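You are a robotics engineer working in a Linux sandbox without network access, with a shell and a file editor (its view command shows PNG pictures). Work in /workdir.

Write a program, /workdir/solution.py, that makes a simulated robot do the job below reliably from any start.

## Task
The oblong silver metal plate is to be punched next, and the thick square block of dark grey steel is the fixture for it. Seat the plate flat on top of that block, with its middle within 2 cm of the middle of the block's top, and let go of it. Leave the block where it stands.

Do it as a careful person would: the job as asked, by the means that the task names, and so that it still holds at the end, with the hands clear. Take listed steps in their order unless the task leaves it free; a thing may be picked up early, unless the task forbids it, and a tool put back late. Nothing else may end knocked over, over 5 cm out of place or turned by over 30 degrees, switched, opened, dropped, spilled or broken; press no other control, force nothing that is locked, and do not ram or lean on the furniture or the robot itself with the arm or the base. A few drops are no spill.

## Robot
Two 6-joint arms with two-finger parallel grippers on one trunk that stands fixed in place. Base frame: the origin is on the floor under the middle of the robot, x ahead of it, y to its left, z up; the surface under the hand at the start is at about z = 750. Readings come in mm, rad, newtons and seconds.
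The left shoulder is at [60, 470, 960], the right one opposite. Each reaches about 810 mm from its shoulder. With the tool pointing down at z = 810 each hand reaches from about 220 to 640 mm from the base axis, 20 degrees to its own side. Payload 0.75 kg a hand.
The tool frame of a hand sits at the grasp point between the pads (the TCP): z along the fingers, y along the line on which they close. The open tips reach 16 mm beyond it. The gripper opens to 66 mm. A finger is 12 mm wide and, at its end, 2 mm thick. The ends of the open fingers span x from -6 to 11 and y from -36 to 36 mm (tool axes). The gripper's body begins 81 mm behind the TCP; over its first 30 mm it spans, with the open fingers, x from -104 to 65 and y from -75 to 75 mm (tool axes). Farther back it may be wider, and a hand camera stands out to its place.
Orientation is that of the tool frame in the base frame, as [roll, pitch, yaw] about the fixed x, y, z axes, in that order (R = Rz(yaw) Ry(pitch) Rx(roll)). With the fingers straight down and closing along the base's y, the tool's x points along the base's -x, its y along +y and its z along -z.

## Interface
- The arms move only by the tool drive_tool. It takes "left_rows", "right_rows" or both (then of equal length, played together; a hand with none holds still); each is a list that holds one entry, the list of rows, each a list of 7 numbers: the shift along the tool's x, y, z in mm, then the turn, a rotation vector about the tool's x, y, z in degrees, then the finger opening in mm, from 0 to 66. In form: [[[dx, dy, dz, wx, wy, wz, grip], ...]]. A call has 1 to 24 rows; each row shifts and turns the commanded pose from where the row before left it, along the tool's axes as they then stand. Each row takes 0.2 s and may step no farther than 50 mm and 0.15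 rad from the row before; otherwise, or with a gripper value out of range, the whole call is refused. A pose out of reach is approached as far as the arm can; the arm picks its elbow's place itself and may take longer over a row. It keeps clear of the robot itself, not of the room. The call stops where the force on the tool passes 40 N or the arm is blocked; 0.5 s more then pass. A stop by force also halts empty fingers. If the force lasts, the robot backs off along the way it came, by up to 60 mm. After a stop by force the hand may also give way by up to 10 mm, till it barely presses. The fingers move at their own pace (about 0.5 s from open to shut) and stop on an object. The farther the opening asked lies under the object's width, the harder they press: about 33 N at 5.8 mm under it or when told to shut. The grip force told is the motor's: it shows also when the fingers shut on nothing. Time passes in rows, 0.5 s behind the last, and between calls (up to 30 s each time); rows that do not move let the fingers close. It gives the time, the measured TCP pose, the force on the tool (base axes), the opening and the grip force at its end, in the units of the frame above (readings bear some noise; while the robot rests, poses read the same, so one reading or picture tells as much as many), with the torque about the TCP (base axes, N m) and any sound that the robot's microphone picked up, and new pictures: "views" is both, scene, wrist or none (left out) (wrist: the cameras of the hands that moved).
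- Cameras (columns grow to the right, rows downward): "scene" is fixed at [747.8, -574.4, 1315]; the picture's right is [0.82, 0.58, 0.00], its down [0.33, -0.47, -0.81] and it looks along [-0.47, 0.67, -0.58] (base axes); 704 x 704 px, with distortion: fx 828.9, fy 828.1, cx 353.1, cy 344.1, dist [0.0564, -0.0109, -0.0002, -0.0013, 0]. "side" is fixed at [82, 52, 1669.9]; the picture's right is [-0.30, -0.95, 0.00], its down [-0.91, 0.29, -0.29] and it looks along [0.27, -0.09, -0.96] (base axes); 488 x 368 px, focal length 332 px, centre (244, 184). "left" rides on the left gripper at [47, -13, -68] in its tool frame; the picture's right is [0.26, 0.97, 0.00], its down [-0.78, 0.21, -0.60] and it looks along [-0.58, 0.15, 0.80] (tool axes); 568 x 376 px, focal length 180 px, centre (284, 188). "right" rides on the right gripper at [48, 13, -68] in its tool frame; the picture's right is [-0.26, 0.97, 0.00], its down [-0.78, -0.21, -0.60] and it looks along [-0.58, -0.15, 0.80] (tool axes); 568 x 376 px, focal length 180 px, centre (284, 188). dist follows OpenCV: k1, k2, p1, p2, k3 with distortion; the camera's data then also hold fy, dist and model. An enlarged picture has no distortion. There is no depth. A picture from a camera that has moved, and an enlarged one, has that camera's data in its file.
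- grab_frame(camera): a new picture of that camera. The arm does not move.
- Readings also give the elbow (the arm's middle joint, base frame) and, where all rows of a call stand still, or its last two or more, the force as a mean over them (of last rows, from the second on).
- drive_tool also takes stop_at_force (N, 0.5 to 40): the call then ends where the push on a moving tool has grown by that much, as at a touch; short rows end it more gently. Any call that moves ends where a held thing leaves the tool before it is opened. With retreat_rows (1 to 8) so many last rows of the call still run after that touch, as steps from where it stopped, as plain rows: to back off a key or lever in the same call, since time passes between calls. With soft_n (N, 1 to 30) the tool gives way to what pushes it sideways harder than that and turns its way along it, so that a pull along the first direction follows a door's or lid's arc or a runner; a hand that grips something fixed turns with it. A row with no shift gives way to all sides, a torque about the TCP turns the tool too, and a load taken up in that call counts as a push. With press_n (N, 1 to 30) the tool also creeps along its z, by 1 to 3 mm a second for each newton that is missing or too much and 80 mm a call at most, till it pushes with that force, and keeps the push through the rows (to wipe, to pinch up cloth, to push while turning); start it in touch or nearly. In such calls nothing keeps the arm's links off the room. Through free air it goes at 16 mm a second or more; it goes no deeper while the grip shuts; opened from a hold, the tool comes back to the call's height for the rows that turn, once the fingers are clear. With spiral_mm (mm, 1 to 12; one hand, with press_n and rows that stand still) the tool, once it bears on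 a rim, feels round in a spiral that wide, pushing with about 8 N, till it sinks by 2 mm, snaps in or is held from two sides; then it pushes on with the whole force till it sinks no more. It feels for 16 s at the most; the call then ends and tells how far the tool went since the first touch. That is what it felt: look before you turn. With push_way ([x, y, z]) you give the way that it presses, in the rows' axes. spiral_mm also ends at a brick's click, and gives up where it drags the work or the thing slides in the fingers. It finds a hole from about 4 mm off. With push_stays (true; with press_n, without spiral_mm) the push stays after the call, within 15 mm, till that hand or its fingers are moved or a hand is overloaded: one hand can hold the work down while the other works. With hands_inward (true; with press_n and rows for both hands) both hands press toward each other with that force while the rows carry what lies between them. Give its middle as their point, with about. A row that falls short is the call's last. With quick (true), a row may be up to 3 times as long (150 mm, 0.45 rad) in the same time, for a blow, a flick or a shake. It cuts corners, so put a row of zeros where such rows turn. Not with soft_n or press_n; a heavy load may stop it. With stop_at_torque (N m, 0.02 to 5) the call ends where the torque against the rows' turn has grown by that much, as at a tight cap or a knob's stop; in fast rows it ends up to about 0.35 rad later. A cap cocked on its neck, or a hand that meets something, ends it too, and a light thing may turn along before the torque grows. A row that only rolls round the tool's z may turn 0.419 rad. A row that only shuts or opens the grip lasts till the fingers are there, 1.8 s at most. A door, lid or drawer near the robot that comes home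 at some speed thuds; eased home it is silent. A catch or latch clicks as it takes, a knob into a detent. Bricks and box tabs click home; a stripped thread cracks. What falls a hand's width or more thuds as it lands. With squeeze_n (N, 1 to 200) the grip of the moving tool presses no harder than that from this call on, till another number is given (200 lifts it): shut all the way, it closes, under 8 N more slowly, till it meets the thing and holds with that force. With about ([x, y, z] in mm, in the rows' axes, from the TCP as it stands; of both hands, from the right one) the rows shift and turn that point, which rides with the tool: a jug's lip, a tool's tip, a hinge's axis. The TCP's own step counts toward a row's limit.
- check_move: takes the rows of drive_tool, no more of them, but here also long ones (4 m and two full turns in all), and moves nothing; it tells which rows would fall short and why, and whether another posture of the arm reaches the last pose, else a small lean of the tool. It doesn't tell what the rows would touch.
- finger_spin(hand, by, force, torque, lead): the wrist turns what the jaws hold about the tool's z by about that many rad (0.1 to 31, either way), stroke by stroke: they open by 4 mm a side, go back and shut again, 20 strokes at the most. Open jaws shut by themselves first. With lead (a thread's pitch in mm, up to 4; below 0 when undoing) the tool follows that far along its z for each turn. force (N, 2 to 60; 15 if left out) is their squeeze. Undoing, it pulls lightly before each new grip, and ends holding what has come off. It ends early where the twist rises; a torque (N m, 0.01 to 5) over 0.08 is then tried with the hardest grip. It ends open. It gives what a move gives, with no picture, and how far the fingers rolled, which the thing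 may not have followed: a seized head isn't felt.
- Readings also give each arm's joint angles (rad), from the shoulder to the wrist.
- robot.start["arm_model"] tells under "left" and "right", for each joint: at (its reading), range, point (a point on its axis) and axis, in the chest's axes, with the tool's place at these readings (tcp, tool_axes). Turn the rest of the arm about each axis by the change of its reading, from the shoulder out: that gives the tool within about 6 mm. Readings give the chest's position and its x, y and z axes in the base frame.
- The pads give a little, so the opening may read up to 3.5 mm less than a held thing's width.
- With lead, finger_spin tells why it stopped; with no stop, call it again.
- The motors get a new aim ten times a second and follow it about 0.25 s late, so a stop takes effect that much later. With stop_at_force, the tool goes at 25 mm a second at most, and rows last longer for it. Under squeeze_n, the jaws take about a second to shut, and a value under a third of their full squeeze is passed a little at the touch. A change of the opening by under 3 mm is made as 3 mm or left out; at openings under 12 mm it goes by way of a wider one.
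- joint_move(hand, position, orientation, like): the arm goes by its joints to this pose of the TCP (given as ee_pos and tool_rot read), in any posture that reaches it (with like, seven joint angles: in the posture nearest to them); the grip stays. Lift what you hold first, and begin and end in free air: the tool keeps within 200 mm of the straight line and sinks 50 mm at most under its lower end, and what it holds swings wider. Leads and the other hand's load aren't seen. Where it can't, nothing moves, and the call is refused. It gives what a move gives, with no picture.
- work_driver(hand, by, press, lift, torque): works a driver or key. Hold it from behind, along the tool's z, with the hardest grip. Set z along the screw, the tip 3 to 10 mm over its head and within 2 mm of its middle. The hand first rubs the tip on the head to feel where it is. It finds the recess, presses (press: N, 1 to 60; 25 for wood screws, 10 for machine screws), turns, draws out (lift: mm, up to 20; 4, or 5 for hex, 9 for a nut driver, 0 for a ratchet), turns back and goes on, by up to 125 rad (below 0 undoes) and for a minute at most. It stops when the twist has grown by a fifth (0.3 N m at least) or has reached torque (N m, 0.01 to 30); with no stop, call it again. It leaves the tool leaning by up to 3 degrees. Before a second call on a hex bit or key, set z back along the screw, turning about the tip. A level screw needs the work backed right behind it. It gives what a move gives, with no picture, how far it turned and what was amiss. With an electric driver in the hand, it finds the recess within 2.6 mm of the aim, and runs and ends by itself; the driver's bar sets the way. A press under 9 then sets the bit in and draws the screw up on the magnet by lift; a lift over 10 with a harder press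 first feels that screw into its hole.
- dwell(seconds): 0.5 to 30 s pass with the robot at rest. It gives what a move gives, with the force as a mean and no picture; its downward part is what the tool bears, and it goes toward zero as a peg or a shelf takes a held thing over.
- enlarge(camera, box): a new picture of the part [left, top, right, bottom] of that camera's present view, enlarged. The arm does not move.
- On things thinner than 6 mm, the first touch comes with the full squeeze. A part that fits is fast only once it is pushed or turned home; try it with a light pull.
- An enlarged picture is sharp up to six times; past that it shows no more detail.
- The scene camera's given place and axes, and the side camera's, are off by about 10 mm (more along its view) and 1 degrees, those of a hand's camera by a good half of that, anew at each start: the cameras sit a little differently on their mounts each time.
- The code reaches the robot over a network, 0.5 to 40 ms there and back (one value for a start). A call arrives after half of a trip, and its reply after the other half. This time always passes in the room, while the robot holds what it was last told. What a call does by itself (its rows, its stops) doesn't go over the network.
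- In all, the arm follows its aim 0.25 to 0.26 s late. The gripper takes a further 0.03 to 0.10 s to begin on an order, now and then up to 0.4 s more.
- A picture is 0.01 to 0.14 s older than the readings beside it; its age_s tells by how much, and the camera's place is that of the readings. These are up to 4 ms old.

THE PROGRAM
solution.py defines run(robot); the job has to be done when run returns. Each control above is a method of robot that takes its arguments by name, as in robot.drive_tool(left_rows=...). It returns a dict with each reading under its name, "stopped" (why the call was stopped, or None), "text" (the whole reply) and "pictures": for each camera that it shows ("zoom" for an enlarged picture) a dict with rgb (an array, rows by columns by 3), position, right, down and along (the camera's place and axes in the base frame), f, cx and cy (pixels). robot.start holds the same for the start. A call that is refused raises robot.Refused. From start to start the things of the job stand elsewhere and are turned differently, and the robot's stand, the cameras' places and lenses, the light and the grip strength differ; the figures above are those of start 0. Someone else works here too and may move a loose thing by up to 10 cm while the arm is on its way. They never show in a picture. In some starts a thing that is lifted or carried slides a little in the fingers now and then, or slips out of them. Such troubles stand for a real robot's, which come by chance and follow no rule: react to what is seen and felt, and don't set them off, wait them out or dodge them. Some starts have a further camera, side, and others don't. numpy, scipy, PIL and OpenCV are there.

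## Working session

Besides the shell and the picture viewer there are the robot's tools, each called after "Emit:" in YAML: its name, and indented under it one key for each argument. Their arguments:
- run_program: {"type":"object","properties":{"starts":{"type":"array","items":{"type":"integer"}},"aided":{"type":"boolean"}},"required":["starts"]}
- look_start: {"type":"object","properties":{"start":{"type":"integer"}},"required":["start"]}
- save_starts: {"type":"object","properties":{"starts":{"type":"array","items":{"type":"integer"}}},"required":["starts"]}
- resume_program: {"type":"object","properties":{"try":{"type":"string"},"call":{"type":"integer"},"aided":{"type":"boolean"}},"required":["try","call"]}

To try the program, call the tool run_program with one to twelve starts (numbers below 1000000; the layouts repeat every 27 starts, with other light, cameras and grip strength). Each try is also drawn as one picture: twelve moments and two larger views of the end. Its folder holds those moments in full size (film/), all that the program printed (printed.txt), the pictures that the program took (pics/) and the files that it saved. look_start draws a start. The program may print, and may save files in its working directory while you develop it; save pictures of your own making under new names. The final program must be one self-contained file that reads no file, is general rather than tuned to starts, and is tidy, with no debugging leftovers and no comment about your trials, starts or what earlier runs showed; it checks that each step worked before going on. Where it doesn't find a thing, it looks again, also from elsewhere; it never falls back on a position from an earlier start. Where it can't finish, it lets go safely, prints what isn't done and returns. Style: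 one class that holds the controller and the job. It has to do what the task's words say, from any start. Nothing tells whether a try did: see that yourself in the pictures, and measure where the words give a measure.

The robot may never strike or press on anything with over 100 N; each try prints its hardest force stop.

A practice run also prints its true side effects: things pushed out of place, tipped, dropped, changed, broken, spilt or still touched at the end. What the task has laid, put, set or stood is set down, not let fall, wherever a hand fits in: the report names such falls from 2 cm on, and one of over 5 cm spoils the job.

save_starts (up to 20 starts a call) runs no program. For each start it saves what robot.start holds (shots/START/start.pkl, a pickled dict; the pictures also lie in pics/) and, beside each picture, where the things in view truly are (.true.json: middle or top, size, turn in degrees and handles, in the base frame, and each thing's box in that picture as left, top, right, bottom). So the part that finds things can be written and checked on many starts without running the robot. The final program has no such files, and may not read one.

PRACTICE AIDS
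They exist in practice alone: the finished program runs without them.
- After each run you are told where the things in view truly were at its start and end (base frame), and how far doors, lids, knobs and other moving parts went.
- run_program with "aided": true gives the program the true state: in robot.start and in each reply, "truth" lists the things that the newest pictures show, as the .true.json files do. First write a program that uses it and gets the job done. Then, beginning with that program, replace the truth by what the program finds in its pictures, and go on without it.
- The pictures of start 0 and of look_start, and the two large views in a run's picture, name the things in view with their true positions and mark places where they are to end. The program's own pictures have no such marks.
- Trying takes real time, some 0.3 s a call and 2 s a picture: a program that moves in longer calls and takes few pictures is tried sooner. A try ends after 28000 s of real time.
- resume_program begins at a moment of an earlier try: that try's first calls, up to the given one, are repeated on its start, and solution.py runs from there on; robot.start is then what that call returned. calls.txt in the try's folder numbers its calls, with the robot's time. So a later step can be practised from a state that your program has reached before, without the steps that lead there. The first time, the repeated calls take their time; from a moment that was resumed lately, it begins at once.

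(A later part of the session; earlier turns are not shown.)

```bash
cd /workdir; ls -la . dev runs; cat dev/sol.py
```

```text
.:
total 60
drwxr-xr-x  7 agent agent  4096 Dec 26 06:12 .
drwxr-xr-x 22 root  root   4096 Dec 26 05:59 ..
drwxr-xr-x  2 agent agent  4096 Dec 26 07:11 dev
drwxr-xr-x  2 agent agent  4096 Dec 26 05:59 pics
drwxr-xr-x  9 agent agent  4096 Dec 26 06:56 runs
drwxr-xr-x 42 agent agent  4096 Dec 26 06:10 shots
-rw-r--r--  1 agent agent 30131 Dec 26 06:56 solution.py
drwxr-xr-x  3 agent agent  4096 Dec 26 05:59 start0

dev:
total 3232
drwxr-xr-x 2 agent agent    4096 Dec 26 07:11 .
drwxr-xr-x 7 agent agent    4096 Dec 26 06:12 ..
-rw-r--r-- 1 agent agent    3307 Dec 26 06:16 base.py
-rw-r--r-- 1 agent agent    8810 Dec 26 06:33 ctl.py
-rw-r--r-- 1 agent agent     906 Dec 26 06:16 e1.py
-rw-r--r-- 1 agent agent    1280 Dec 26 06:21 e2.py
-rw-r--r-- 1 agent agent    2426 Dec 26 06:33 e3.py
-rw-r--r-- 1 agent agent    4675 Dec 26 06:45 e4.py
-rw-r--r-- 1 agent agent     858 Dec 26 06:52 e5.py
-rw-r--r-- 1 agent agent    5579 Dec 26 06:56 e6.py
-rw-r--r-- 1 agent agent     190 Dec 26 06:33 head.py
-rw-r--r-- 1 agent agent    2735 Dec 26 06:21 kin.py
-rw-r--r-- 1 agent agent     933 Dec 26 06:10 list.py
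-rw-r--r-- 1 agent agent 1313357 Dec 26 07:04 m1.png
-rw-r--r-- 1 agent agent 1821610 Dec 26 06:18 m2.png
-rw-r--r-- 1 agent agent    1746 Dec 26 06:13 meas.py
-rw-r--r-- 1 agent agent    1651 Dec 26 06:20 meas2.py
-rw-r--r-- 1 agent agent     369 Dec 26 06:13 mm.py
-rw-r--r-- 1 agent agent     776 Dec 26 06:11 mont.py
-rw-r--r-- 1 agent agent     454 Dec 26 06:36 showlog.py
-rw-r--r-- 1 agent agent   17076 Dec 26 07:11 sol.py
-rw-r--r-- 1 agent agent    1760 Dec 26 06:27 t1.py
-rw-r--r-- 1 agent agent    1440 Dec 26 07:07 t10.py
-rw-r--r-- 1 agent agent    1141 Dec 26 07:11 t11.py
-rw-r--r-- 1 agent agent     762 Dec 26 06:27 t2.py
-rw-r--r-- 1 agent agent    1619 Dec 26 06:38 t3.py
-rw-r--r-- 1 agent agent     701 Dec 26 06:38 t4.py
-rw-r--r-- 1 agent agent    1892 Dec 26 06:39 t5.py
-rw-r--r-- 1 agent agent    1100 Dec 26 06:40 t6.py
-rw-r--r-- 1 agent agent    2152 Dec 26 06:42 t7.py
-rw-r--r-- 1 agent agent    1747 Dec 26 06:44 t8.py
-rw-r--r-- 1 agent agent     793 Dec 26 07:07 t9.py
-rw-r--r-- 1 agent agent   15552 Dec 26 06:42 vis.py

runs:
total 36
drwxr-xr-x 9 agent agent 4096 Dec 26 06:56 .
drwxr-xr-x 7 agent agent 4096 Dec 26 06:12 ..
drwxr-xr-x 4 agent agent 4096 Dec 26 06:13 003_start0
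drwxr-xr-x 4 agent agent 4096 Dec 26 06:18 004_start0
drwxr-xr-x 4 agent agent 4096 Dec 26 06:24 005_start0
drwxr-xr-x 4 agent agent 4096 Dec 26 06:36 006_start7
drwxr-xr-x 4 agent agent 4096 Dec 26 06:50 007_start7
drwxr-xr-x 4 agent agent 4096 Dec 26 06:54 008_start7
drwxr-xr-x 4 agent agent 4096 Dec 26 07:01 009_start7
"""Seat the oblong metal plate in the pocket of the steel punching block.

Lengths are in mm. A pose is a 4 x 4 matrix in the base frame; that of the plate or the block sits at the middle
of its top. An edge model is an array whose rows hold a point, the edge's direction, its normal, and the sign of
the step in brightness along that normal (0: either).
"""
import cv2
import numpy as np
from scipy.ndimage import gaussian_filter1d
from scipy.spatial.transform import Rotation

UP = np.array([0.0, 0.0, 1.0])
TABLE = 750.0
PLATE, PLATE_THICK = np.array([40.0, 41.5]), 4.5
FINDERS = np.array([[-10.3, 10.3, 0], [10.3, 10.3, 0], [10.3, -10.3, 0]])  # the three squares engraved on the plate
RINGS = ((4.35, 1), (3.07, -1), (1.72, 1))
BLOCK, BLOCK_HIGH, POCKET, POCKET_DEEP, POCKET_BORDER = 72.0, 20.0, 42.0, 2.5, 46.4

HANDS = ("left", "right")
JOINTS = [0, 1, 3, 4, 5, 6]  # waist, shoulder, elbow, forearm roll, wrist pitch, wrist roll
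SHOULDER, WRIST_PITCH = 1, 4
FRICTION = np.array([[-2, -28, -4, -4, -7, -4], [2, 7, 7, 4, 2, 4]]) * 1e-3  # a joint's lag going down and up its range
STIFFNESS = np.array([43, 265, 227, 10, 37, 10]) * 1e3  # N mm / rad
FINGERTIP = np.array([5.0, 0.0, 16.0])  # the corner that a leaning hand touches with, tool frame
GRIPPER_BODY = np.array([[x, y, z] for x in (-104, 65) for y in (-75, 75) for z in (-81, -111)])
PLINTH_FRONT, PLINTH_TOP = 181.0, 825.0  # the robot's own base plate
LEANS = np.radians([10, 15, 20, 25, 30, 35, 40, 45])
OPEN = 66.0


def frame(R, p=(0, 0, 0)):
    T = np.eye(4)
    T[:3, :3], T[:3, 3] = R, p
    return T


def turn(w):
    return Rotation.from_rotvec(w).as_matrix()


def level(x, y, z, yaw=0.0):
    return frame(turn(UP * yaw), (x, y, z))


def quarter(k):
    return level(0, 0, 0, k * np.pi / 2)


def apply(T, X):
    return np.asarray(X, float) @ T[:3, :3].T + T[:3, 3]


def relative(A, B):
    """Pose B as seen from A."""
    return np.linalg.inv(A) @ B


def difference(A, B):
    """The shift and the turn, in base axes, that take pose B to pose A."""
    return np.r_[A[:3, 3] - B[:3, 3], Rotation.from_matrix(A[:3, :3] @ B[:3, :3].T).as_rotvec()]


def yaw_of(T):
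    return np.arctan2(T[1, 0], T[0, 0])


def tilt_of(T):
    return np.degrees(np.arccos(np.clip(T[2, 2], -1, 1)))


def squared(T, like):
    """T, turned by quarters to face most nearly as the other pose does."""
    return T @ quarter(round(yaw_of(relative(T, like)) / (np.pi / 2)))


def spread(half, step):
    return np.arange(-round(half / step), round(half / step) + 1) * step


def project(pic, X):
    d = np.asarray(X) - pic["position"]
    depth = d @ pic["along"]
    x, y = d @ pic["right"] / np.maximum(depth, 5), d @ pic["down"] / np.maximum(depth, 5)
    if pic.get("dist") is not None:
        k1, k2, p1, p2, k3 = pic["dist"]
        r = np.minimum(x * x + y * y, 1.0)
        x, y = x * k + 2 * p1 * x * y + p2 * (r + 2 * x * x), y * k + 2 * p2 * x * y + p1 * (r + 2 * y * y)
    uv = np.stack([pic["cx"] - 0.5 + pic["f"] * x, pic["cy"] - 0.5 + pic.get("fy", pic["f"]) * y], -1)
    return np.where(depth[..., None] < 5, -1e4, uv)


def inside(pic, uv):
    return ((uv >= 1) & (uv <= np.array(pic["rgb"].shape[1::-1]) - 2)).all(-1)


def camera_pose(pic):
    return frame(np.stack([pic["right"], pic["down"], pic["along"]], 1), pic["position"])


def resolution(pic, T):
    """Pixels per millimetre at T."""
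    return pic["f"] / max((T[:3, 3] - pic["position"]) @ pic["along"], 5)


def shade(pic, uv, blur):
    """The logarithm of the brightness at these pixels."""
    grey = pic["rgb"].mean(2, dtype=np.float32)
    if blur > 0.4:
        grey = cv2.GaussianBlur(grey, (0, 0), min(blur, 12))
    return np.log(cv2.remap(grey, uv.astype(np.float32), None, cv2.INTER_LINEAR, borderMode=cv2.BORDER_REPLICATE) + 15)


def top_view(pic, T, half, step):
    """The plane z = 0 of T as the picture shows it, rows along y and columns along x, and where it is in view."""
    x, y = np.meshgrid(spread(half, step), spread(half, step))
    uv = project(pic, apply(T, np.stack([x, y, 0 * x], -1)))
    return shade(pic, uv, 0.35 * step * resolution(pic, T)), inside(pic, uv)


def variance(view, size):
    return np.maximum(cv2.blur(view ** 2, (size, size)) - cv2.blur(view, (size, size)) ** 2, 0)


def side_steps(view, step, half, span, slack):
    """For a square round each pixel: the fall and the rise in brightness going outward over each of its sides."""
    steps, long, thick, shift = [], round(2 * span / step) | 1, 2 * round(slack / step) + 1, round(half / step)
    for axis, order, size, kernel in ((1, (1, 0), (1, long), (1, thick)), (0, (0, 1), (long, 1), (thick, 1))):
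        slope = cv2.blur(cv2.Sobel(view, cv2.CV_32F, *order, scale=0.25), size)
        rising, falling = (cv2.dilate(s, np.ones(kernel, np.uint8)) for s in (slope, -slope))
        steps += [np.roll([falling, rising], -shift, axis + 1), np.roll([rising, falling], shift, axis + 1)]
    return np.maximum(steps, 0)


def rate_plate(views, step, slack):
    """How much each pixel of a top view looks like the middle of a small even square."""
    sides = side_steps(views[0], step, PLATE.mean() / 2, 13, slack)
    edge = np.maximum(sides[:, 0], 0.5 * sides[:, 1])
    return (edge / (edge + 0.15)).prod(0) ** 0.25 * np.exp(-variance(views[0], 21) / 0.3 ** 2)


def rate_block(views, step, slack):
    """How much each pixel looks like the middle of a dark box with a pocket, in views at its top and its foot."""
    top, foot = (side_steps(view, step, BLOCK / 2, 30, slack).max(1) for view in views)
    edge, pocket = np.maximum(top, 0.7 * foot), side_steps(views[0], step, POCKET / 2, 18, slack).max(1)
    dark = 1 / (1 + np.exp(4 * (cv2.blur(views[0], (41, 41)) - np.log(170))))
    shape = (edge / (edge + 0.2)).prod(0) ** 0.25 * (0.5 + (pocket / (pocket + 0.04)).mean(0))
    return shape * dark * np.exp(-variance(views[0], 41) / 0.6 ** 2)


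def find_squares(pic, centre, half, heights, rate, slack, step=1.5):
    """Level poses round centre at which the picture may show the thing, the likeliest first."""
    views, seen = zip(*(top_view(pic, level(*centre, z), half, step) for z in heights))
    n, found, best = len(views[0]), [], []
    for yaw in range(0, 90, 5):
        M = cv2.getRotationMatrix2D(((n - 1) / 2,) * 2, yaw, 1)
        rating = rate([cv2.warpAffine(view, M, (n, n), borderMode=cv2.BORDER_REPLICATE) for view in views], step, slack)
        rating *= cv2.warpAffine(seen[0].astype(np.float32), M, (n, n))
        peaks = np.argwhere((rating == cv2.dilate(rating, np.ones((9, 9), np.uint8))) & (rating > 0.1))
        for row, column in sorted(peaks, key=lambda peak: -rating[tuple(peak)])[:40]:
            spot = (np.array([column, row]) - (n - 1) / 2) * step
            found.append((rating[row, column], level(*centre, heights[0], np.radians(yaw)) @ level(*spot, 0)))
    for _, T in sorted(found, key=lambda candidate: -candidate[0]):
        if all(np.linalg.norm(T[:2, 3] - other[:2, 3]) > 16 for other in best):
            best.append(T)
    return best


def square_edges(half, z, count, sign, span=0.85, centre=(0, 0)):
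    rows = []
    for normal in np.array([[1, 0], [0, 1], [-1, 0], [0, -1]]):
        along = np.array([-normal[1], normal[0]])
        for s in np.linspace(-span, span, count):
            rows.append([*(centre + (normal + s * along) * half), z, *along, 0, *normal, 0, sign])
    return np.array(rows, float)


def find_edges(pic, T, edges, reach):
    """For each edge point: how far along its normal the picture's edge lies, and how strong it is (nan: not in view)."""
    res = resolution(pic, T)
    step = max(reach / 16, 0.35 / res)
    s = spread(reach + 3.5 * step, step)
    point, along, normal = (edges[:, None, None, i:i + 3] for i in (0, 3, 6))
    uv = project(pic, apply(T, point + s[:, None] * normal + np.linspace(-0.6, 0.6, 5)[:, None, None] * along))
    line = shade(pic, uv.reshape(len(edges), -1, 2), 0.5 * step * res).reshape(len(edges), 5, -1).mean(1)
    line = gaussian_filter1d(line, 1.0, axis=1)
    rise = line[:, 4:] - line[:, :-4]
    rise = np.where(edges[:, 9:] == 0, abs(rise), rise * edges[:, 9:])
    before, here, after, s = rise[:, :-2], rise[:, 1:-1], rise[:, 2:], s[3:-3]
    strength = np.where((here >= before) & (here > after), np.maximum(here, 0), 0)
    offset = s + step * np.clip(0.5 * (before - after) / np.minimum(before - 2 * here + after, -1e-9), -1, 1)
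    best = np.arange(len(edges)), np.argmax(np.sqrt(strength) * np.exp(-0.7 * (s / reach) ** 2), 1)
    return offset[best], np.where(inside(pic, uv).all((1, 2)), strength[best], np.nan)


def solve_pose(pic, T, edges, offset, strength, scale, prior):
    """Move T till the edges lie at these offsets. Also gives 1 for each edge that fits, 0 or nan for the others."""
    points, res = edges[:, :3] + offset[:, None] * edges[:, 6:9], resolution(pic, T)
    target = project(pic, apply(T, points))
    along = project(pic, apply(T, points + 0.1 * edges[:, 3:6])) - target
    normal = along[:, ::-1] * [1, -1] / (np.linalg.norm(along, axis=1, keepdims=True) + 1e-9)

    def misses(x):
        M = T @ frame(turn(x[:3] / 30), x[3:])
        miss = ((project(pic, apply(M, edges[:, :3])) - target) * normal).sum(1) / max(scale * res, 0.5)
        return M, np.r_[miss, 10 * np.cross(M[:3, 2], prior[:3, 2]), 0.05 * (M[:3, 3] - prior[:3, 3])]

    x, n = np.zeros(6), len(edges)
    M, miss = misses(x)
    J = np.stack([misses(d)[1] - miss for d in np.eye(6) * 0.01], 1) / 0.01
    for soft in (5, 2.5, 1.5, 1, 1):
        weight = np.r_[np.clip(np.nan_to_num(strength) / 0.04, 0, 1) / (1 + (miss[:n] / soft) ** 2) ** 1.5, np.ones(6)]
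        x -= np.linalg.solve(J.T @ (J * weight[:, None]) + 1e-3 * np.eye(6), J.T @ (weight * miss))
        M, miss = misses(x)
    return M, np.where(np.isnan(strength), np.nan, (abs(miss[:n]) < 2) & (strength > 0.012))


def fit_edges(pic, T, edges, reaches, prior):
    for reach in reaches:
        T, fits = solve_pose(pic, T, edges, *find_edges(pic, T, edges, reach), 0.2 * reach, prior)
    return T, fits


def fit_plate(pic, T, wide, step=0.3):
    """The plate's pose within wide of T, from its three engraved squares, or None."""
    d = np.maximum.outer(abs(spread(5, step)), abs(spread(5, step)))
    finder = cv2.GaussianBlur(-sum(sign * (d < half) for half, sign in RINGS).astype(np.float32), (0, 0), 0.8)
    view, seen = top_view(pic, T, wide + 18, step)
    match = cv2.matchTemplate(view, finder, cv2.TM_CCOEFF_NORMED) * seen[len(d) // 2:-(len(d) // 2), len(d) // 2:-(len(d) // 2)]
    match = np.pad(match, 50)
    near = cv2.dilate(match, np.ones((17, 17), np.uint8))
    corners = [np.round(apply(quarter(k), FINDERS)[:, 1::-1] / step).astype(int) for k in range(4)]
    total = np.array([np.prod([np.roll(np.maximum(near, 0), -c, (0, 1)) for c in three], 0) for three in corners])
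    k, *middle = np.unravel_index(total.argmax(), total.shape)
    if total.max() < 0.25 ** 3:
        return None
    spots = []
    for row, column in middle + corners[k]:
        peak = cv2.minMaxLoc(match[row - 8:row + 9, column - 8:column + 9])[3]
        spots.append([*(np.array([column - 8, row - 8]) + peak - (len(match) - 1) / 2) * step, 0])
    across = np.subtract(spots[1], spots[0]) + turn(UP * -np.pi / 2) @ np.subtract(spots[1], spots[2])
    guess = level(*np.mean(spots[::2], 0), np.arctan2(across[1], across[0]))
    marks = np.vstack([square_edges(half, 0, 3, sign, 0.55, c[:2]) for c in FINDERS for half, sign in RINGS])
    shifts = np.repeat(apply(np.linalg.inv(guess), spots) - FINDERS, len(marks) // 3, 0)
    prior = T @ guess
    T = solve_pose(pic, prior, marks, (shifts * marks[:, 6:9]).sum(1), np.ones(len(marks)), 0.4, prior)[0]
    T, fits = fit_edges(pic, T, marks, (0.9, 0.7, 0.5, 0.4), prior)
    return T if np.nansum(fits) > 0.88 * len(marks) and tilt_of(T) < 50 else None


def block_edges(pic, T, plate):
    """The block's outer edges and those of its pocket, as far as the camera sees them past the plate."""
    eye, half = apply(np.linalg.inv(T), pic["position"]), BLOCK / 2
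    foot = square_edges(half, -BLOCK_HIGH, 10, 0, 0.93)
    outer = [square_edges(half - 0.15, -0.15, 14, 0, 0.93), foot[foot[:, 6:9] @ eye > half + 0.15 * eye[2]]]
    for corner in np.array([[1, 1, 0], [1, -1, 0], [-1, 1, 0], [-1, -1, 0]]) * half:
        if (np.sign(corner) * eye > half + 0.15 * eye[2]).any():
            across = np.cross(UP, corner - eye)
            outer.append([[*(corner - z * UP), *UP, *across / np.linalg.norm(across), 0] for z in np.linspace(3, 17, 4)])
    lip, floor = square_edges(POCKET / 2, 0, 9, 0), square_edges(POCKET / 2, -POCKET_DEEP, 9, -1)
    facing = POCKET / 2 - lip[:, 6:9] @ eye > 0.35 * eye[2]
    lip[facing, 9] = 1
    groups = [np.vstack(outer), np.vstack([square_edges(POCKET_BORDER / 2, 0, 9, 1), lip, floor[facing]])]
    if plate is not None:
        eye = apply(np.linalg.inv(plate), pic["position"])
        for i, edges in enumerate(groups):
            rays = apply(relative(plate, T), edges[:, :3]) - eye
            cuts = [eye + rays * (z - eye[2]) / rays[:, 2:] for z in (0, -PLATE_THICK)]
            groups[i] = edges[(abs(np.array(cuts)[..., :2]) > PLATE / 2 + 1.2).any(2).all(0)]
    return groups


def search_edges(pic, T, edges, wide, step=2.0):
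    """The few poses within wide of T at which most of the edges lie on steps in brightness."""
    sigma = max(0.55 * step * resolution(pic, T), 0.6)
    grey = cv2.GaussianBlur(np.log(pic["rgb"].mean(2, dtype=np.float32) + 15), (0, 0), sigma)
    slope = np.dstack([cv2.Sobel(grey, cv2.CV_32F, *order, scale=0.3 * sigma) for order in ((1, 0), (0, 1))])
    along = project(pic, apply(T, edges[:, :3] + 0.1 * edges[:, 3:6])) - project(pic, apply(T, edges[:, :3]))
    along /= np.linalg.norm(along, axis=1, keepdims=True) + 1e-9
    distance = np.linalg.norm(T[:3, 3] - pic["position"])
    ray = (T[:3, 3] - pic["position"]) / distance
    side = np.cross(ray, pic["down"]) / np.linalg.norm(np.cross(ray, pic["down"]))
    shifts = np.stack(np.meshgrid(spread(wide, step), spread(wide, step), spread(wide + 4, step * distance / 45)), -1)
    shifts = shifts.reshape(-1, 3) @ np.array([side, np.cross(ray, side), ray])
    found, best = [], []
    for yaw in spread(0.12, step / 35):
        M = T @ level(0, 0, 0, yaw)
        g = cv2.remap(slope, project(pic, apply(M, edges[:, :3]) + shifts[:, None]).astype(np.float32), None, cv2.INTER_LINEAR)
        rise = abs(g[..., 0] * along[:, 1] - g[..., 1] * along[:, 0]) - abs((g * along).sum(2))
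        score = (np.maximum(rise, 0) / (abs(rise) + 0.25)).mean(1)
        found += [(score[i], level(*shifts[i]) @ M) for i in np.argsort(-score)[:100]]
    for _, M in sorted(found, key=lambda candidate: -candidate[0]):
        spots = project(pic, apply(M, edges[::7, :3]))
        if len(best) < 4 and all(abs(spots - other).max() > 5 * sigma for _, other in best):
            best.append((M, spots))
    return [M for M, _ in best]


def fit_block(pic, T, wide, plate=None):
    """The block's pose within wide of T, or None."""
    outer, pocket = block_edges(pic, T, plate)
    best, most = None, 0
    for guess in search_edges(pic, T, np.vstack([outer, pocket[pocket[:, 2] == 0][::2]]), wide):
        M = fit_edges(pic, guess, block_edges(pic, guess, plate)[0], (4, 2.8, 1.8, 1.2), guess)[0]
        outer, pocket = block_edges(pic, M, plate)
        M, fits = fit_edges(pic, M, np.vstack([outer, pocket]), (0.9, 0.7), guess)
        count, sound = np.nansum(fits), np.nansum(fits[:len(outer)]) > 0.55 * len(outer) and tilt_of(M) < 12
        if sound and count > max(most, 0.72 * np.isfinite(fits).sum()):
            best, most = M, count
    return best


def find_fingers(shots):
    """How far from their drawn place the open fingertips lie in these (picture, tool pose) pairs, and how clearly."""
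    points, outward = [], []
    for side in (1, -1):
        near, far = np.array([5, side * OPEN / 2, 16]), np.array([-5, side * OPEN / 2, 16])
        for start, run, out in ((near, far - near, (0, -side, 0)), (far, (-6.7, 1.8 * side, -18), (0, -side, 0)),
                                (near + (0, 2 * side, 0), (3.8, 7.7 * side, -18), (1, 0, 0.3))):
            points += [start + s * np.array(run) for s in np.linspace(0.08, 0.92, 8)]
            outward += [out] * 8
    points, outward, shift = np.array(points), 0.5 * np.array(outward), np.array([4.0, 0, 0])
    for half, step in ((14, 0.9), (1.2, 0.2)):
        tries = shift + np.stack(np.meshgrid(*[spread(half, step)] * 3), -1).reshape(-1, 3)
        score = np.zeros(len(tries))
        for pic, tool in shots:
            finger, behind = (shade(pic, project(pic, apply(tool, tries[:, None] + X)), 0.3 * resolution(pic, tool))
                              for X in (points - outward, points + outward))
            step = behind - finger
            score += (np.where(step > 0, step, -0.5 * step) / (abs(step) + 0.3)).mean(1) / len(shots)
        shift = tries[score.argmax()]
    return shift, score.max()
```

```bash
cd /workdir; cat dev/ctl.py; echo -----------; cat dev/e6.py; echo ------; cat dev/head.py
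```

```text
HANDS = ("left", "right")
JOINTS = [0, 1, 3, 4, 5, 6]
TIP = np.array([5.0, 0.0, 16.0])
LAG = np.array([[-3, -30, -2, -4, -12, -4], [3, 7, 10, 4, 0, 4]]) * 1e-3


def tool_axes(heading, lean):
    return turn(UP * heading) @ turn([0, -lean, 0]) @ np.diag([-1.0, 1.0, -1.0])


def difference(A, B):
    """Shift and turn, in base axes, that take pose B to pose A."""
    return np.r_[A[:3, 3] - B[:3, 3], Rot.from_matrix(A[:3, :3] @ B[:3, :3].T).as_rotvec()]


def match_face(pic, T, half, step=0.5, yaws=(0,), scales=(0.9, 1, 1.1)):
    face = -plate_face(step); best = (-1, None)
    for a in yaws:
        for sx in scales:
            for sy in scales:
                M = T @ level(0, 0, 0, a)
                v, ok = top_view(pic, M @ np.diag([sx, sy, 1, 1]), half + 17, step)
                r = cv2.matchTemplate(v, face, cv2.TM_CCOEFF_NORMED)
                _, m, _, (x, y) = cv2.minMaxLoc(r); c = (len(r) - 1) / 2
                if m > best[0]: best = (m, M @ level((x - c) * step * sx, (y - c) * step * sy, 0))
    return best


class Ctl:
    def __init__(self, robot):
        self.robot, self.now = robot, robot.start
        self.pictures = dict(robot.start["pictures"])
        self.truth = {t['name']: t for t in robot.start.get('truth', [])}
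        self.model, self.aim, self.lag, self.grip, self.mount = {}, {}, {}, {}, {}
        chest = frame(np.array(self.now["chest axes"]).T, self.now["chest position"])
        for hand in HANDS:
            m = self.now["arm_model"][hand]
            axes = np.array(m["axis"])[JOINTS] @ chest[:3, :3].T
            self.model[hand] = dict(
                at=np.array(m["at"])[JOINTS], range=np.array(m["range"])[JOINTS],
                points=apply(chest, m["point"])[JOINTS], axes=axes / np.linalg.norm(axes, axis=1, keepdims=True),
                tool=chest @ frame(Rot.from_matrix(np.array(m["tool_axes"]).T).as_matrix(), m["tcp"]))
            self.aim[hand] = self.model[hand]["at"].copy()
            self.lag[hand] = LAG.copy()
            self.grip[hand] = 66.0
            p = self.pictures[hand]
            self.mount[hand] = np.linalg.inv(self.pose(hand)) @ frame(np.stack([p["right"], p["down"], p["along"]], 1), p["position"])
        self.log = []

    def pose(self, hand):
        return frame(Rot.from_euler("xyz", self.now[hand + "_tool_rot"]).as_matrix(), self.now[hand + "_ee_pos"])

    def forward(self, hand, q):
        m, T, axes, points = self.model[hand], np.eye(4), [], []
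        for axis, point, R in zip(m["axes"], m["points"], turn(m["axes"] * (q - m["at"])[:, None])):
            axes.append(T[:3, :3] @ axis)
            points.append(apply(T, point))
            T = T @ frame(R, point - R @ point)
        T = T @ m["tool"]
        return T, np.vstack([np.cross(axes, T[:3, 3] - np.array(points)).T, np.array(axes).T])

    def inverse(self, hand, T, q):
        for _ in range(40):
            F, J = self.forward(hand, q)
            e = difference(T, F)
            if abs(e[:3]).max() < 0.01 and abs(e[3:]).max() < 1e-4:
                return q
            step = np.linalg.lstsq(J, e, rcond=None)[0]
            q = q + step * min(1, 0.3 / abs(step).max())
        return None

    def joints(self, hand):
        read = np.array(self.now[hand + "_joint angles"])[JOINTS]
        F, J = self.forward(hand, read)
        w = np.array([1, 1, 1, 200, 200, 200])
        J = J * w[:, None]
        return read + np.linalg.solve(J.T @ J + 200 ** 2 * np.eye(6), J.T @ (w * difference(self.pose(hand), F)))

    def note(self, o):
        for t in o.get('truth', []): self.truth[t['name']] = t

    def send(self, hand, aims, **options):
        rows, T = [], self.forward(hand, self.aim[hand])[0]
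        q = self.aim[hand]
        for aim in aims:
            e = difference(self.forward(hand, aim)[0], T)
            n = int(max(np.linalg.norm(e[:3]) / 36, np.linalg.norm(e[3:]) / 0.11, abs(aim - q).max() / 0.12)) + 1
            for k in range(1, n + 1):
                F = self.forward(hand, q + (aim - q) * k / n)[0]
                D = np.linalg.inv(T) @ F
                rows.append([*D[:3, 3].tolist(), *Rot.from_matrix(D[:3, :3]).as_rotvec(degrees=True).tolist(), float(self.grip[hand])])
                T = F
            q = aim
        for i in range(0, len(rows), 24):
            self.now = self.robot.drive_tool(**{hand + "_rows": [rows[i:i + 24]]}, **options)
            self.note(self.now)
            if self.now["stopped"]:
                print('STOPPED', self.now['stopped'])
                self.aim[hand] = self.joints(hand)
                return False
        self.aim[hand] = q
        return True

    def follow(self, hand, path, learn=True):
        """Lead the joints along the path, each one's aim ahead of it by what its friction takes."""
        start = q = self.joints(hand)
        lag, ahead, aims, way = self.lag[hand], self.aim[hand] - q, [], np.zeros(6, int)
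        for goal in path:
            new = np.where(abs(goal - q) > 4e-4, np.sign(goal - q), 0).astype(int)
            wanted = np.where(new > 0, lag[1], np.where(new < 0, lag[0], ahead))
            if abs(wanted - ahead).max() > 0.012:
                aims.append(q + wanted)
            aims.append(goal + wanted)
            way, ahead, q = np.where(new != 0, new, way), wanted, goal
        if not self.send(hand, aims + [aims[-1]]):
            return False
        end = self.joints(hand)
        behind = self.aim[hand] - end
        if learn:
            for j in np.nonzero(way)[0]:
                k = int(way[j] > 0)
                lag[k, j] += (0.7 if j < 3 else 0.4) * (behind[j] - lag[k, j])
        e = difference(self.forward(hand, end)[0], self.forward(hand, q)[0])
        print('  mv', way, 'dq', ((q - start) * 1e3).round(), 'e', (behind * 1e3).round(), 'miss', e[:3].round(1), np.degrees(e[3:]).round(1), 'F', self.now[hand + '_ft_force'])
        return True

    def seed(self, hand, T):
        m = self.model[hand]
        d, d0 = T[:3, 3] - m["points"][0], m["tool"][:3, 3] - m["points"][0]
        waist = m["at"][0] + m["axes"][0][2] * (np.arctan2(d[1], d[0]) - np.arctan2(d0[1], d0[0]))
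        return np.array([waist, 0.6, 1.3, 0.0, 1.0, 0.0])

    def swing(self, hand, T):
        q = self.inverse(hand, T, self.seed(hand, T))
        return self.follow(hand, [q])

    def line(self, hand, T, step=15, **k):
        q = self.joints(hand)
        A = self.forward(hand, q)[0]
        e = difference(T, A)
        n = int(max(np.linalg.norm(e[:3]) / step, np.linalg.norm(e[3:]) / 0.1)) + 1
        path = []
        for i in range(1, n + 1):
            q = self.inverse(hand, frame(turn(e[3:] * i / n) @ A[:3, :3], A[:3, 3] + e[:3] * i / n), q)
            path.append(q)
        return self.follow(hand, path, **k)

    def set_grip(self, hand, opening, **k):
        self.grip[hand] = opening
        self.send(hand, [self.aim[hand]] * 2, **k)
        print('grip', opening, self.now[hand + '_opening'], self.now[hand + '_finger_force'])

    def view(self, camera):
        pic = self.pictures[camera]
        if camera in HANDS:
            C = self.pose(camera) @ self.mount[camera]
            pic = dict(pic, right=C[:3, 0], down=C[:3, 1], along=C[:3, 2], position=C[:3, 3])
        return pic

    def zoom(self, camera, X, radius, tag=''):
        view = self.view(camera)
        h, w = view["rgb"].shape[:2]
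        uv = project(view, X + radius * np.array([[1, 0, 0], [-1, 0, 0], [0, 1, 0], [0, -1, 0], [.7, .7, 0], [-.7, .7, 0], [.7, -.7, 0], [-.7, -.7, 0]]))
        part = np.clip((np.ptp(uv, axis=0) / (w, h)).max(), 1 / 6, 1)
        half = part * np.array([w, h]) / 2
        mid = np.clip((uv.min(0) + uv.max(0)) / 2, half, (w, h) - half)
        o = self.robot.enlarge(camera=camera, box=[int(round(v)) for v in (*(mid - half), *(mid + half))])
        self.note(o)
        pic = o["pictures"]["zoom"]
        self.log.append(dict(tag=tag, cam=camera, pic=pic, truth=dict(self.truth), now={k: v for k, v in self.now.items() if k not in ('pictures', 'text', 'truth')}))
        return pic

    def tp(s):
        t = s.truth['oblong blank backup plate']; b = s.truth['steel punching block']
        print('TRUE plate', t['centre'], t['yaw'], t['tilt'], t['foot_top_z'], 'block', b['centre'], b['yaw'])

    def see_plate(self, hand, T, half, tag=''):
        pic = self.zoom(hand, T[:3, 3], 28 + half, tag)
        m, T = match_face(pic, T, half, yaws=np.radians([-5, 0, 5]))
        marks, out = plate_marks(), plate_outline()
        T, hit, seen = fit_edges(pic, T, lambda T: np.vstack([marks, out]), (2, 1.2, 0.8, 0.5))
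        T, hit, seen = fit_edges(pic, T, lambda T: marks, (0.5, 0.4), 20, 50)
        print('plate', tag, round(m, 2), hit.mean().round(2), T[:3, 3], np.degrees(Rot.from_matrix(T[:3, :3]).as_euler('ZYX')))
        return T
-----------
import pickle
MARKS, OUTLINE = plate_marks(), plate_outline()
def eul(T): return np.degrees(Rot.from_matrix(T[:3,:3]).as_euler('ZYX'))
def fit_plate(pic,T):
    T=fit_edges(pic,T,lambda T:np.vstack([MARKS,OUTLINE]),(1.5,1.2,1,0.8,0.5),20,50)[0]
    T,hit,seen=fit_edges(pic,T,lambda T:MARKS,(0.5,0.4),20,50)
    return T,hit.mean()
def loc_plate(pic,T,wide):
    best=fit_plate(pic,T)
    if best[1]>0.93: return best
    for sc,T1 in search_edges(pic,T,np.vstack([MARKS[1::3],OUTLINE]),wide,wide,6,1.2):
        r=fit_plate(pic,T1)
        if r[1]>best[1]: best=r
        if best[1]>0.93: break
    return best
def loc_block(pic,T,P,wide):
    E=np.vstack([block_outline(eye_in(pic,T)),square_edges(POCKET/2,0,6,0)])
    res=[fit_block(pic,T1,P) for sc,T1 in search_edges(pic,T,uncovered(pic,T,E,P),wide,wide,7,2,3)]
    T,hit,seen=max(res,key=lambda r:r[1].sum())
    return T,hit.sum()/max(seen.sum(),1)

LAG[:]=np.array([[-2,-28,-4,-4,-7,-4],[2,7,7,4,2,4]])*1e-3
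def creep(s,h,T,point,tol,n=12,gain=0.6,cap=2.0,down=True):
    """T: wanted tool pose; point: tool-frame point that counts"""
    w=np.array([1,1,1,25,25,60.])
    for i in range(n+1):
        A=s.pose(h); e=difference(T@level(*point),A@level(*point))
        way=-A[:3,0]*[1,1,0]; way/=np.linalg.norm(way); side=np.cross(UP,way)
        if down: e[2]=min(e[2],0)
        loc=np.array([e[:3]@way,e[:3]@side,e[2]])
        print('   cr',i,loc,np.degrees(e[3:]),'lag',((s.aim[h]-s.joints(h))*1e3).round(),s.now[h+'_ft_force'])
        if (abs(loc)<tol).all() and abs(e[5])<0.009 or i==n: break
        J=s.forward(h,s.joints(h))[1]; J[:3]+=np.cross(J[3:].T,A[:3,:3]@point).T
        J=J*w[:,None]; e=gain*e; e[:3]=np.array([way,side,UP]).T@np.clip(gain*loc,-cap,cap)
        cost=np.array([30,30,30,8,8,8.])
        dq=np.linalg.solve(J.T@J+np.diag(cost**2),J.T@(w*e))
        if dq[1]<0 and down:
            cost[1]=1e5; dq=np.linalg.solve(J.T@J+np.diag(cost**2),J.T@(w*e))
        s.send(h,[s.aim[h]+dq])
def lift(s,h,mm):
    q=s.joints(h); J=s.forward(h,q)[1]; a=s.aim[h].copy(); a[1]=q[1]+mm/J[2,1]+LAG[0,1]
    s.send(h,[a]); print('lift',s.pose(h)[:3,3]-s.forward(h,q)[0][:3,3])
def run(robot):
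    s=Ctl(robot)
    try: job(s)
    finally: pickle.dump(s.log,open('log.pkl','wb'))
def job(s):
    tp=s.truth['oblong blank backup plate']; tb=s.truth['steel punching block']
    P=level(*tp['centre'][:2],755,np.radians(tp['yaw'])); Bk=level(*tb['centre'][:2],770,np.radians(tb['yaw']))
    h='right' if P[1,3]<100 else 'left'; o='left' if h=='right' else 'right'; sg=1 if o=='left' else -1
    shift,sc=finger_shift(s.pictures[h],s.pose(h),66); print('shift',shift,sc)
    tip=TIP+shift
    if abs(s.pose(o)[1,3])<470: s.swing(o,frame(tool_axes(0,0),(390,470*sg,1000)))
    S=s.model[h]['points'][1]
    def line(T,step=8): s.line(h,T,step=step,learn=False)
    def head(T):
        r=np.arctan2(*(T[:2,3]-S[:2])[::-1]); a=yaw_of(T)
        return a+np.round((r-a)/(np.pi/2))*np.pi/2
    def at(T,hd,lean,z,back=0,x=0,y=0):
        R=tool_axes(hd-yaw_of(T),lean)
        return T@frame(R,np.array([x,y,z])-R@(tip+[0,0,back]))
    def plate(P,wide,tag):
        pic=s.zoom(h,P[:3,3],28+wide,tag); P,q=loc_plate(pic,P,wide); print(tag,round(q,2),P[:3,3],eul(P)); return P
    def both(P,B,tag,wide=8):
        pic=s.zoom(h,B[:3,3],50+wide,tag); P,q=loc_plate(pic,P,wide); B,r=loc_block(pic,B,P,wide)
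        D=np.linalg.inv(B)@P; print(tag,round(q,2),round(r,2),'B',B[:3,3],eul(B),'rel',D[:3,3],eul(D)); s.tp(); return P,B
    lean=np.radians(36 if h=='right' else 20)
    hb=head(Bk); hp=head(P)
    T=at(P,hp,lean,0,110); s.follow(h,[s.inverse(h,T,s.seed(h,T))],False)
    P=plate(P,25,'p110')
    s.grip[h]=56
    for z,b in((0,45),(10,0)):
        line(at(P,hp,lean,z,b,0,4))
        P=plate(P,10,f'p{z}')
    creep(s,h,at(P,hp,lean,0,0,0,4),tip,[1.5,1.5,1.5],gain=.7,cap=3)
    creep(s,h,at(P,hp,lean,-6,0,0,4),tip,[1.5,1.5,.5],n=4,gain=.7,cap=3)
    s.set_grip(h,0)
    P=plate(P,10,'shut'); s.tp()
    H=np.linalg.inv(s.pose(h))@P
    print('tip in plate',apply(np.linalg.inv(H),tip))
    lift(s,h,50)
    Bk=Bk@level(0,0,0,yaw_of(P)+hb-hp-yaw_of(Bk))
    pitch=frame(turn([np.radians(6),0,0]))
    edge=level(0,20.85,4)
    def goal(y,z): return Bk@level(0,-21+y,z)@pitch@edge@np.linalg.inv(H)
    line(goal(12,35),30)
    for y,z in((8,12),(5,3),(3,-3),(-2,-3)):
        P,Bk=both(s.pose(h)@H,Bk,f'c{y}',20 if z==12 else 8)
        H=np.linalg.inv(s.pose(h))@P
        pt=apply(H@np.linalg.inv(edge),[0,0,0])
        print('far edge',apply(np.linalg.inv(Bk)@s.pose(h),pt)+[0,21,0])
        if z>9: line(goal(y,z))
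        else: creep(s,h,goal(y,z),pt,[1.5,.5,1] if y>4 else [1,.6,.7],n=14 if y>4 else 6)
    P,Bk=both(s.pose(h)@H,Bk,'low')
    s.set_grip(h,50)
    P,Bk=both(P,Bk,'open')
    lift(s,h,20)
    for k in range(3):
        line(at(Bk,hb,lean,10,40))
        P,Bk=both(P,Bk,f'after{k}')
        D=np.linalg.inv(Bk)@P
        if tilt_of(D)<1.5 and D[2,3]<2.3: break
        s.set_grip(h,0)
        way=np.array([D[0,2],D[1,2]]); way/=np.linalg.norm(way); print('way',way)
        c=D[:2,3]
        line(at(Bk,hb,lean,14,0,*c))
        creep(s,h,at(Bk,hb,lean,D[2,3]+2,0,*c),tip,[1.5,1.5,1])
        creep(s,h,at(Bk,hb,lean,D[2,3]-3,0,*c),tip,[1,1,.5],n=4)
        P,Bk=both(P,Bk,f'press{k}')
        T=s.pose(h).copy(); T[:3,3]+=Bk[:3,:3]@[*(2*way-c),-0.5]
        creep(s,h,T,tip,[.5,.5,1],n=8)
        P,Bk=both(P,Bk,f'drag{k}')
        lift(s,h,20)
        s.set_grip(h,60)
    lift(s,h,100)
    s.swing(h,frame(tool_axes(0,0),(390,-470*sg,1000)))
    s.zoom('scene',Bk[:3,3],70,'sa')
------
import cv2
import numpy as np
from scipy.ndimage import gaussian_filter1d
from scipy.spatial.transform import Rotation as Rot
np.set_printoptions(precision=2, suppress=True, linewidth=200)
```

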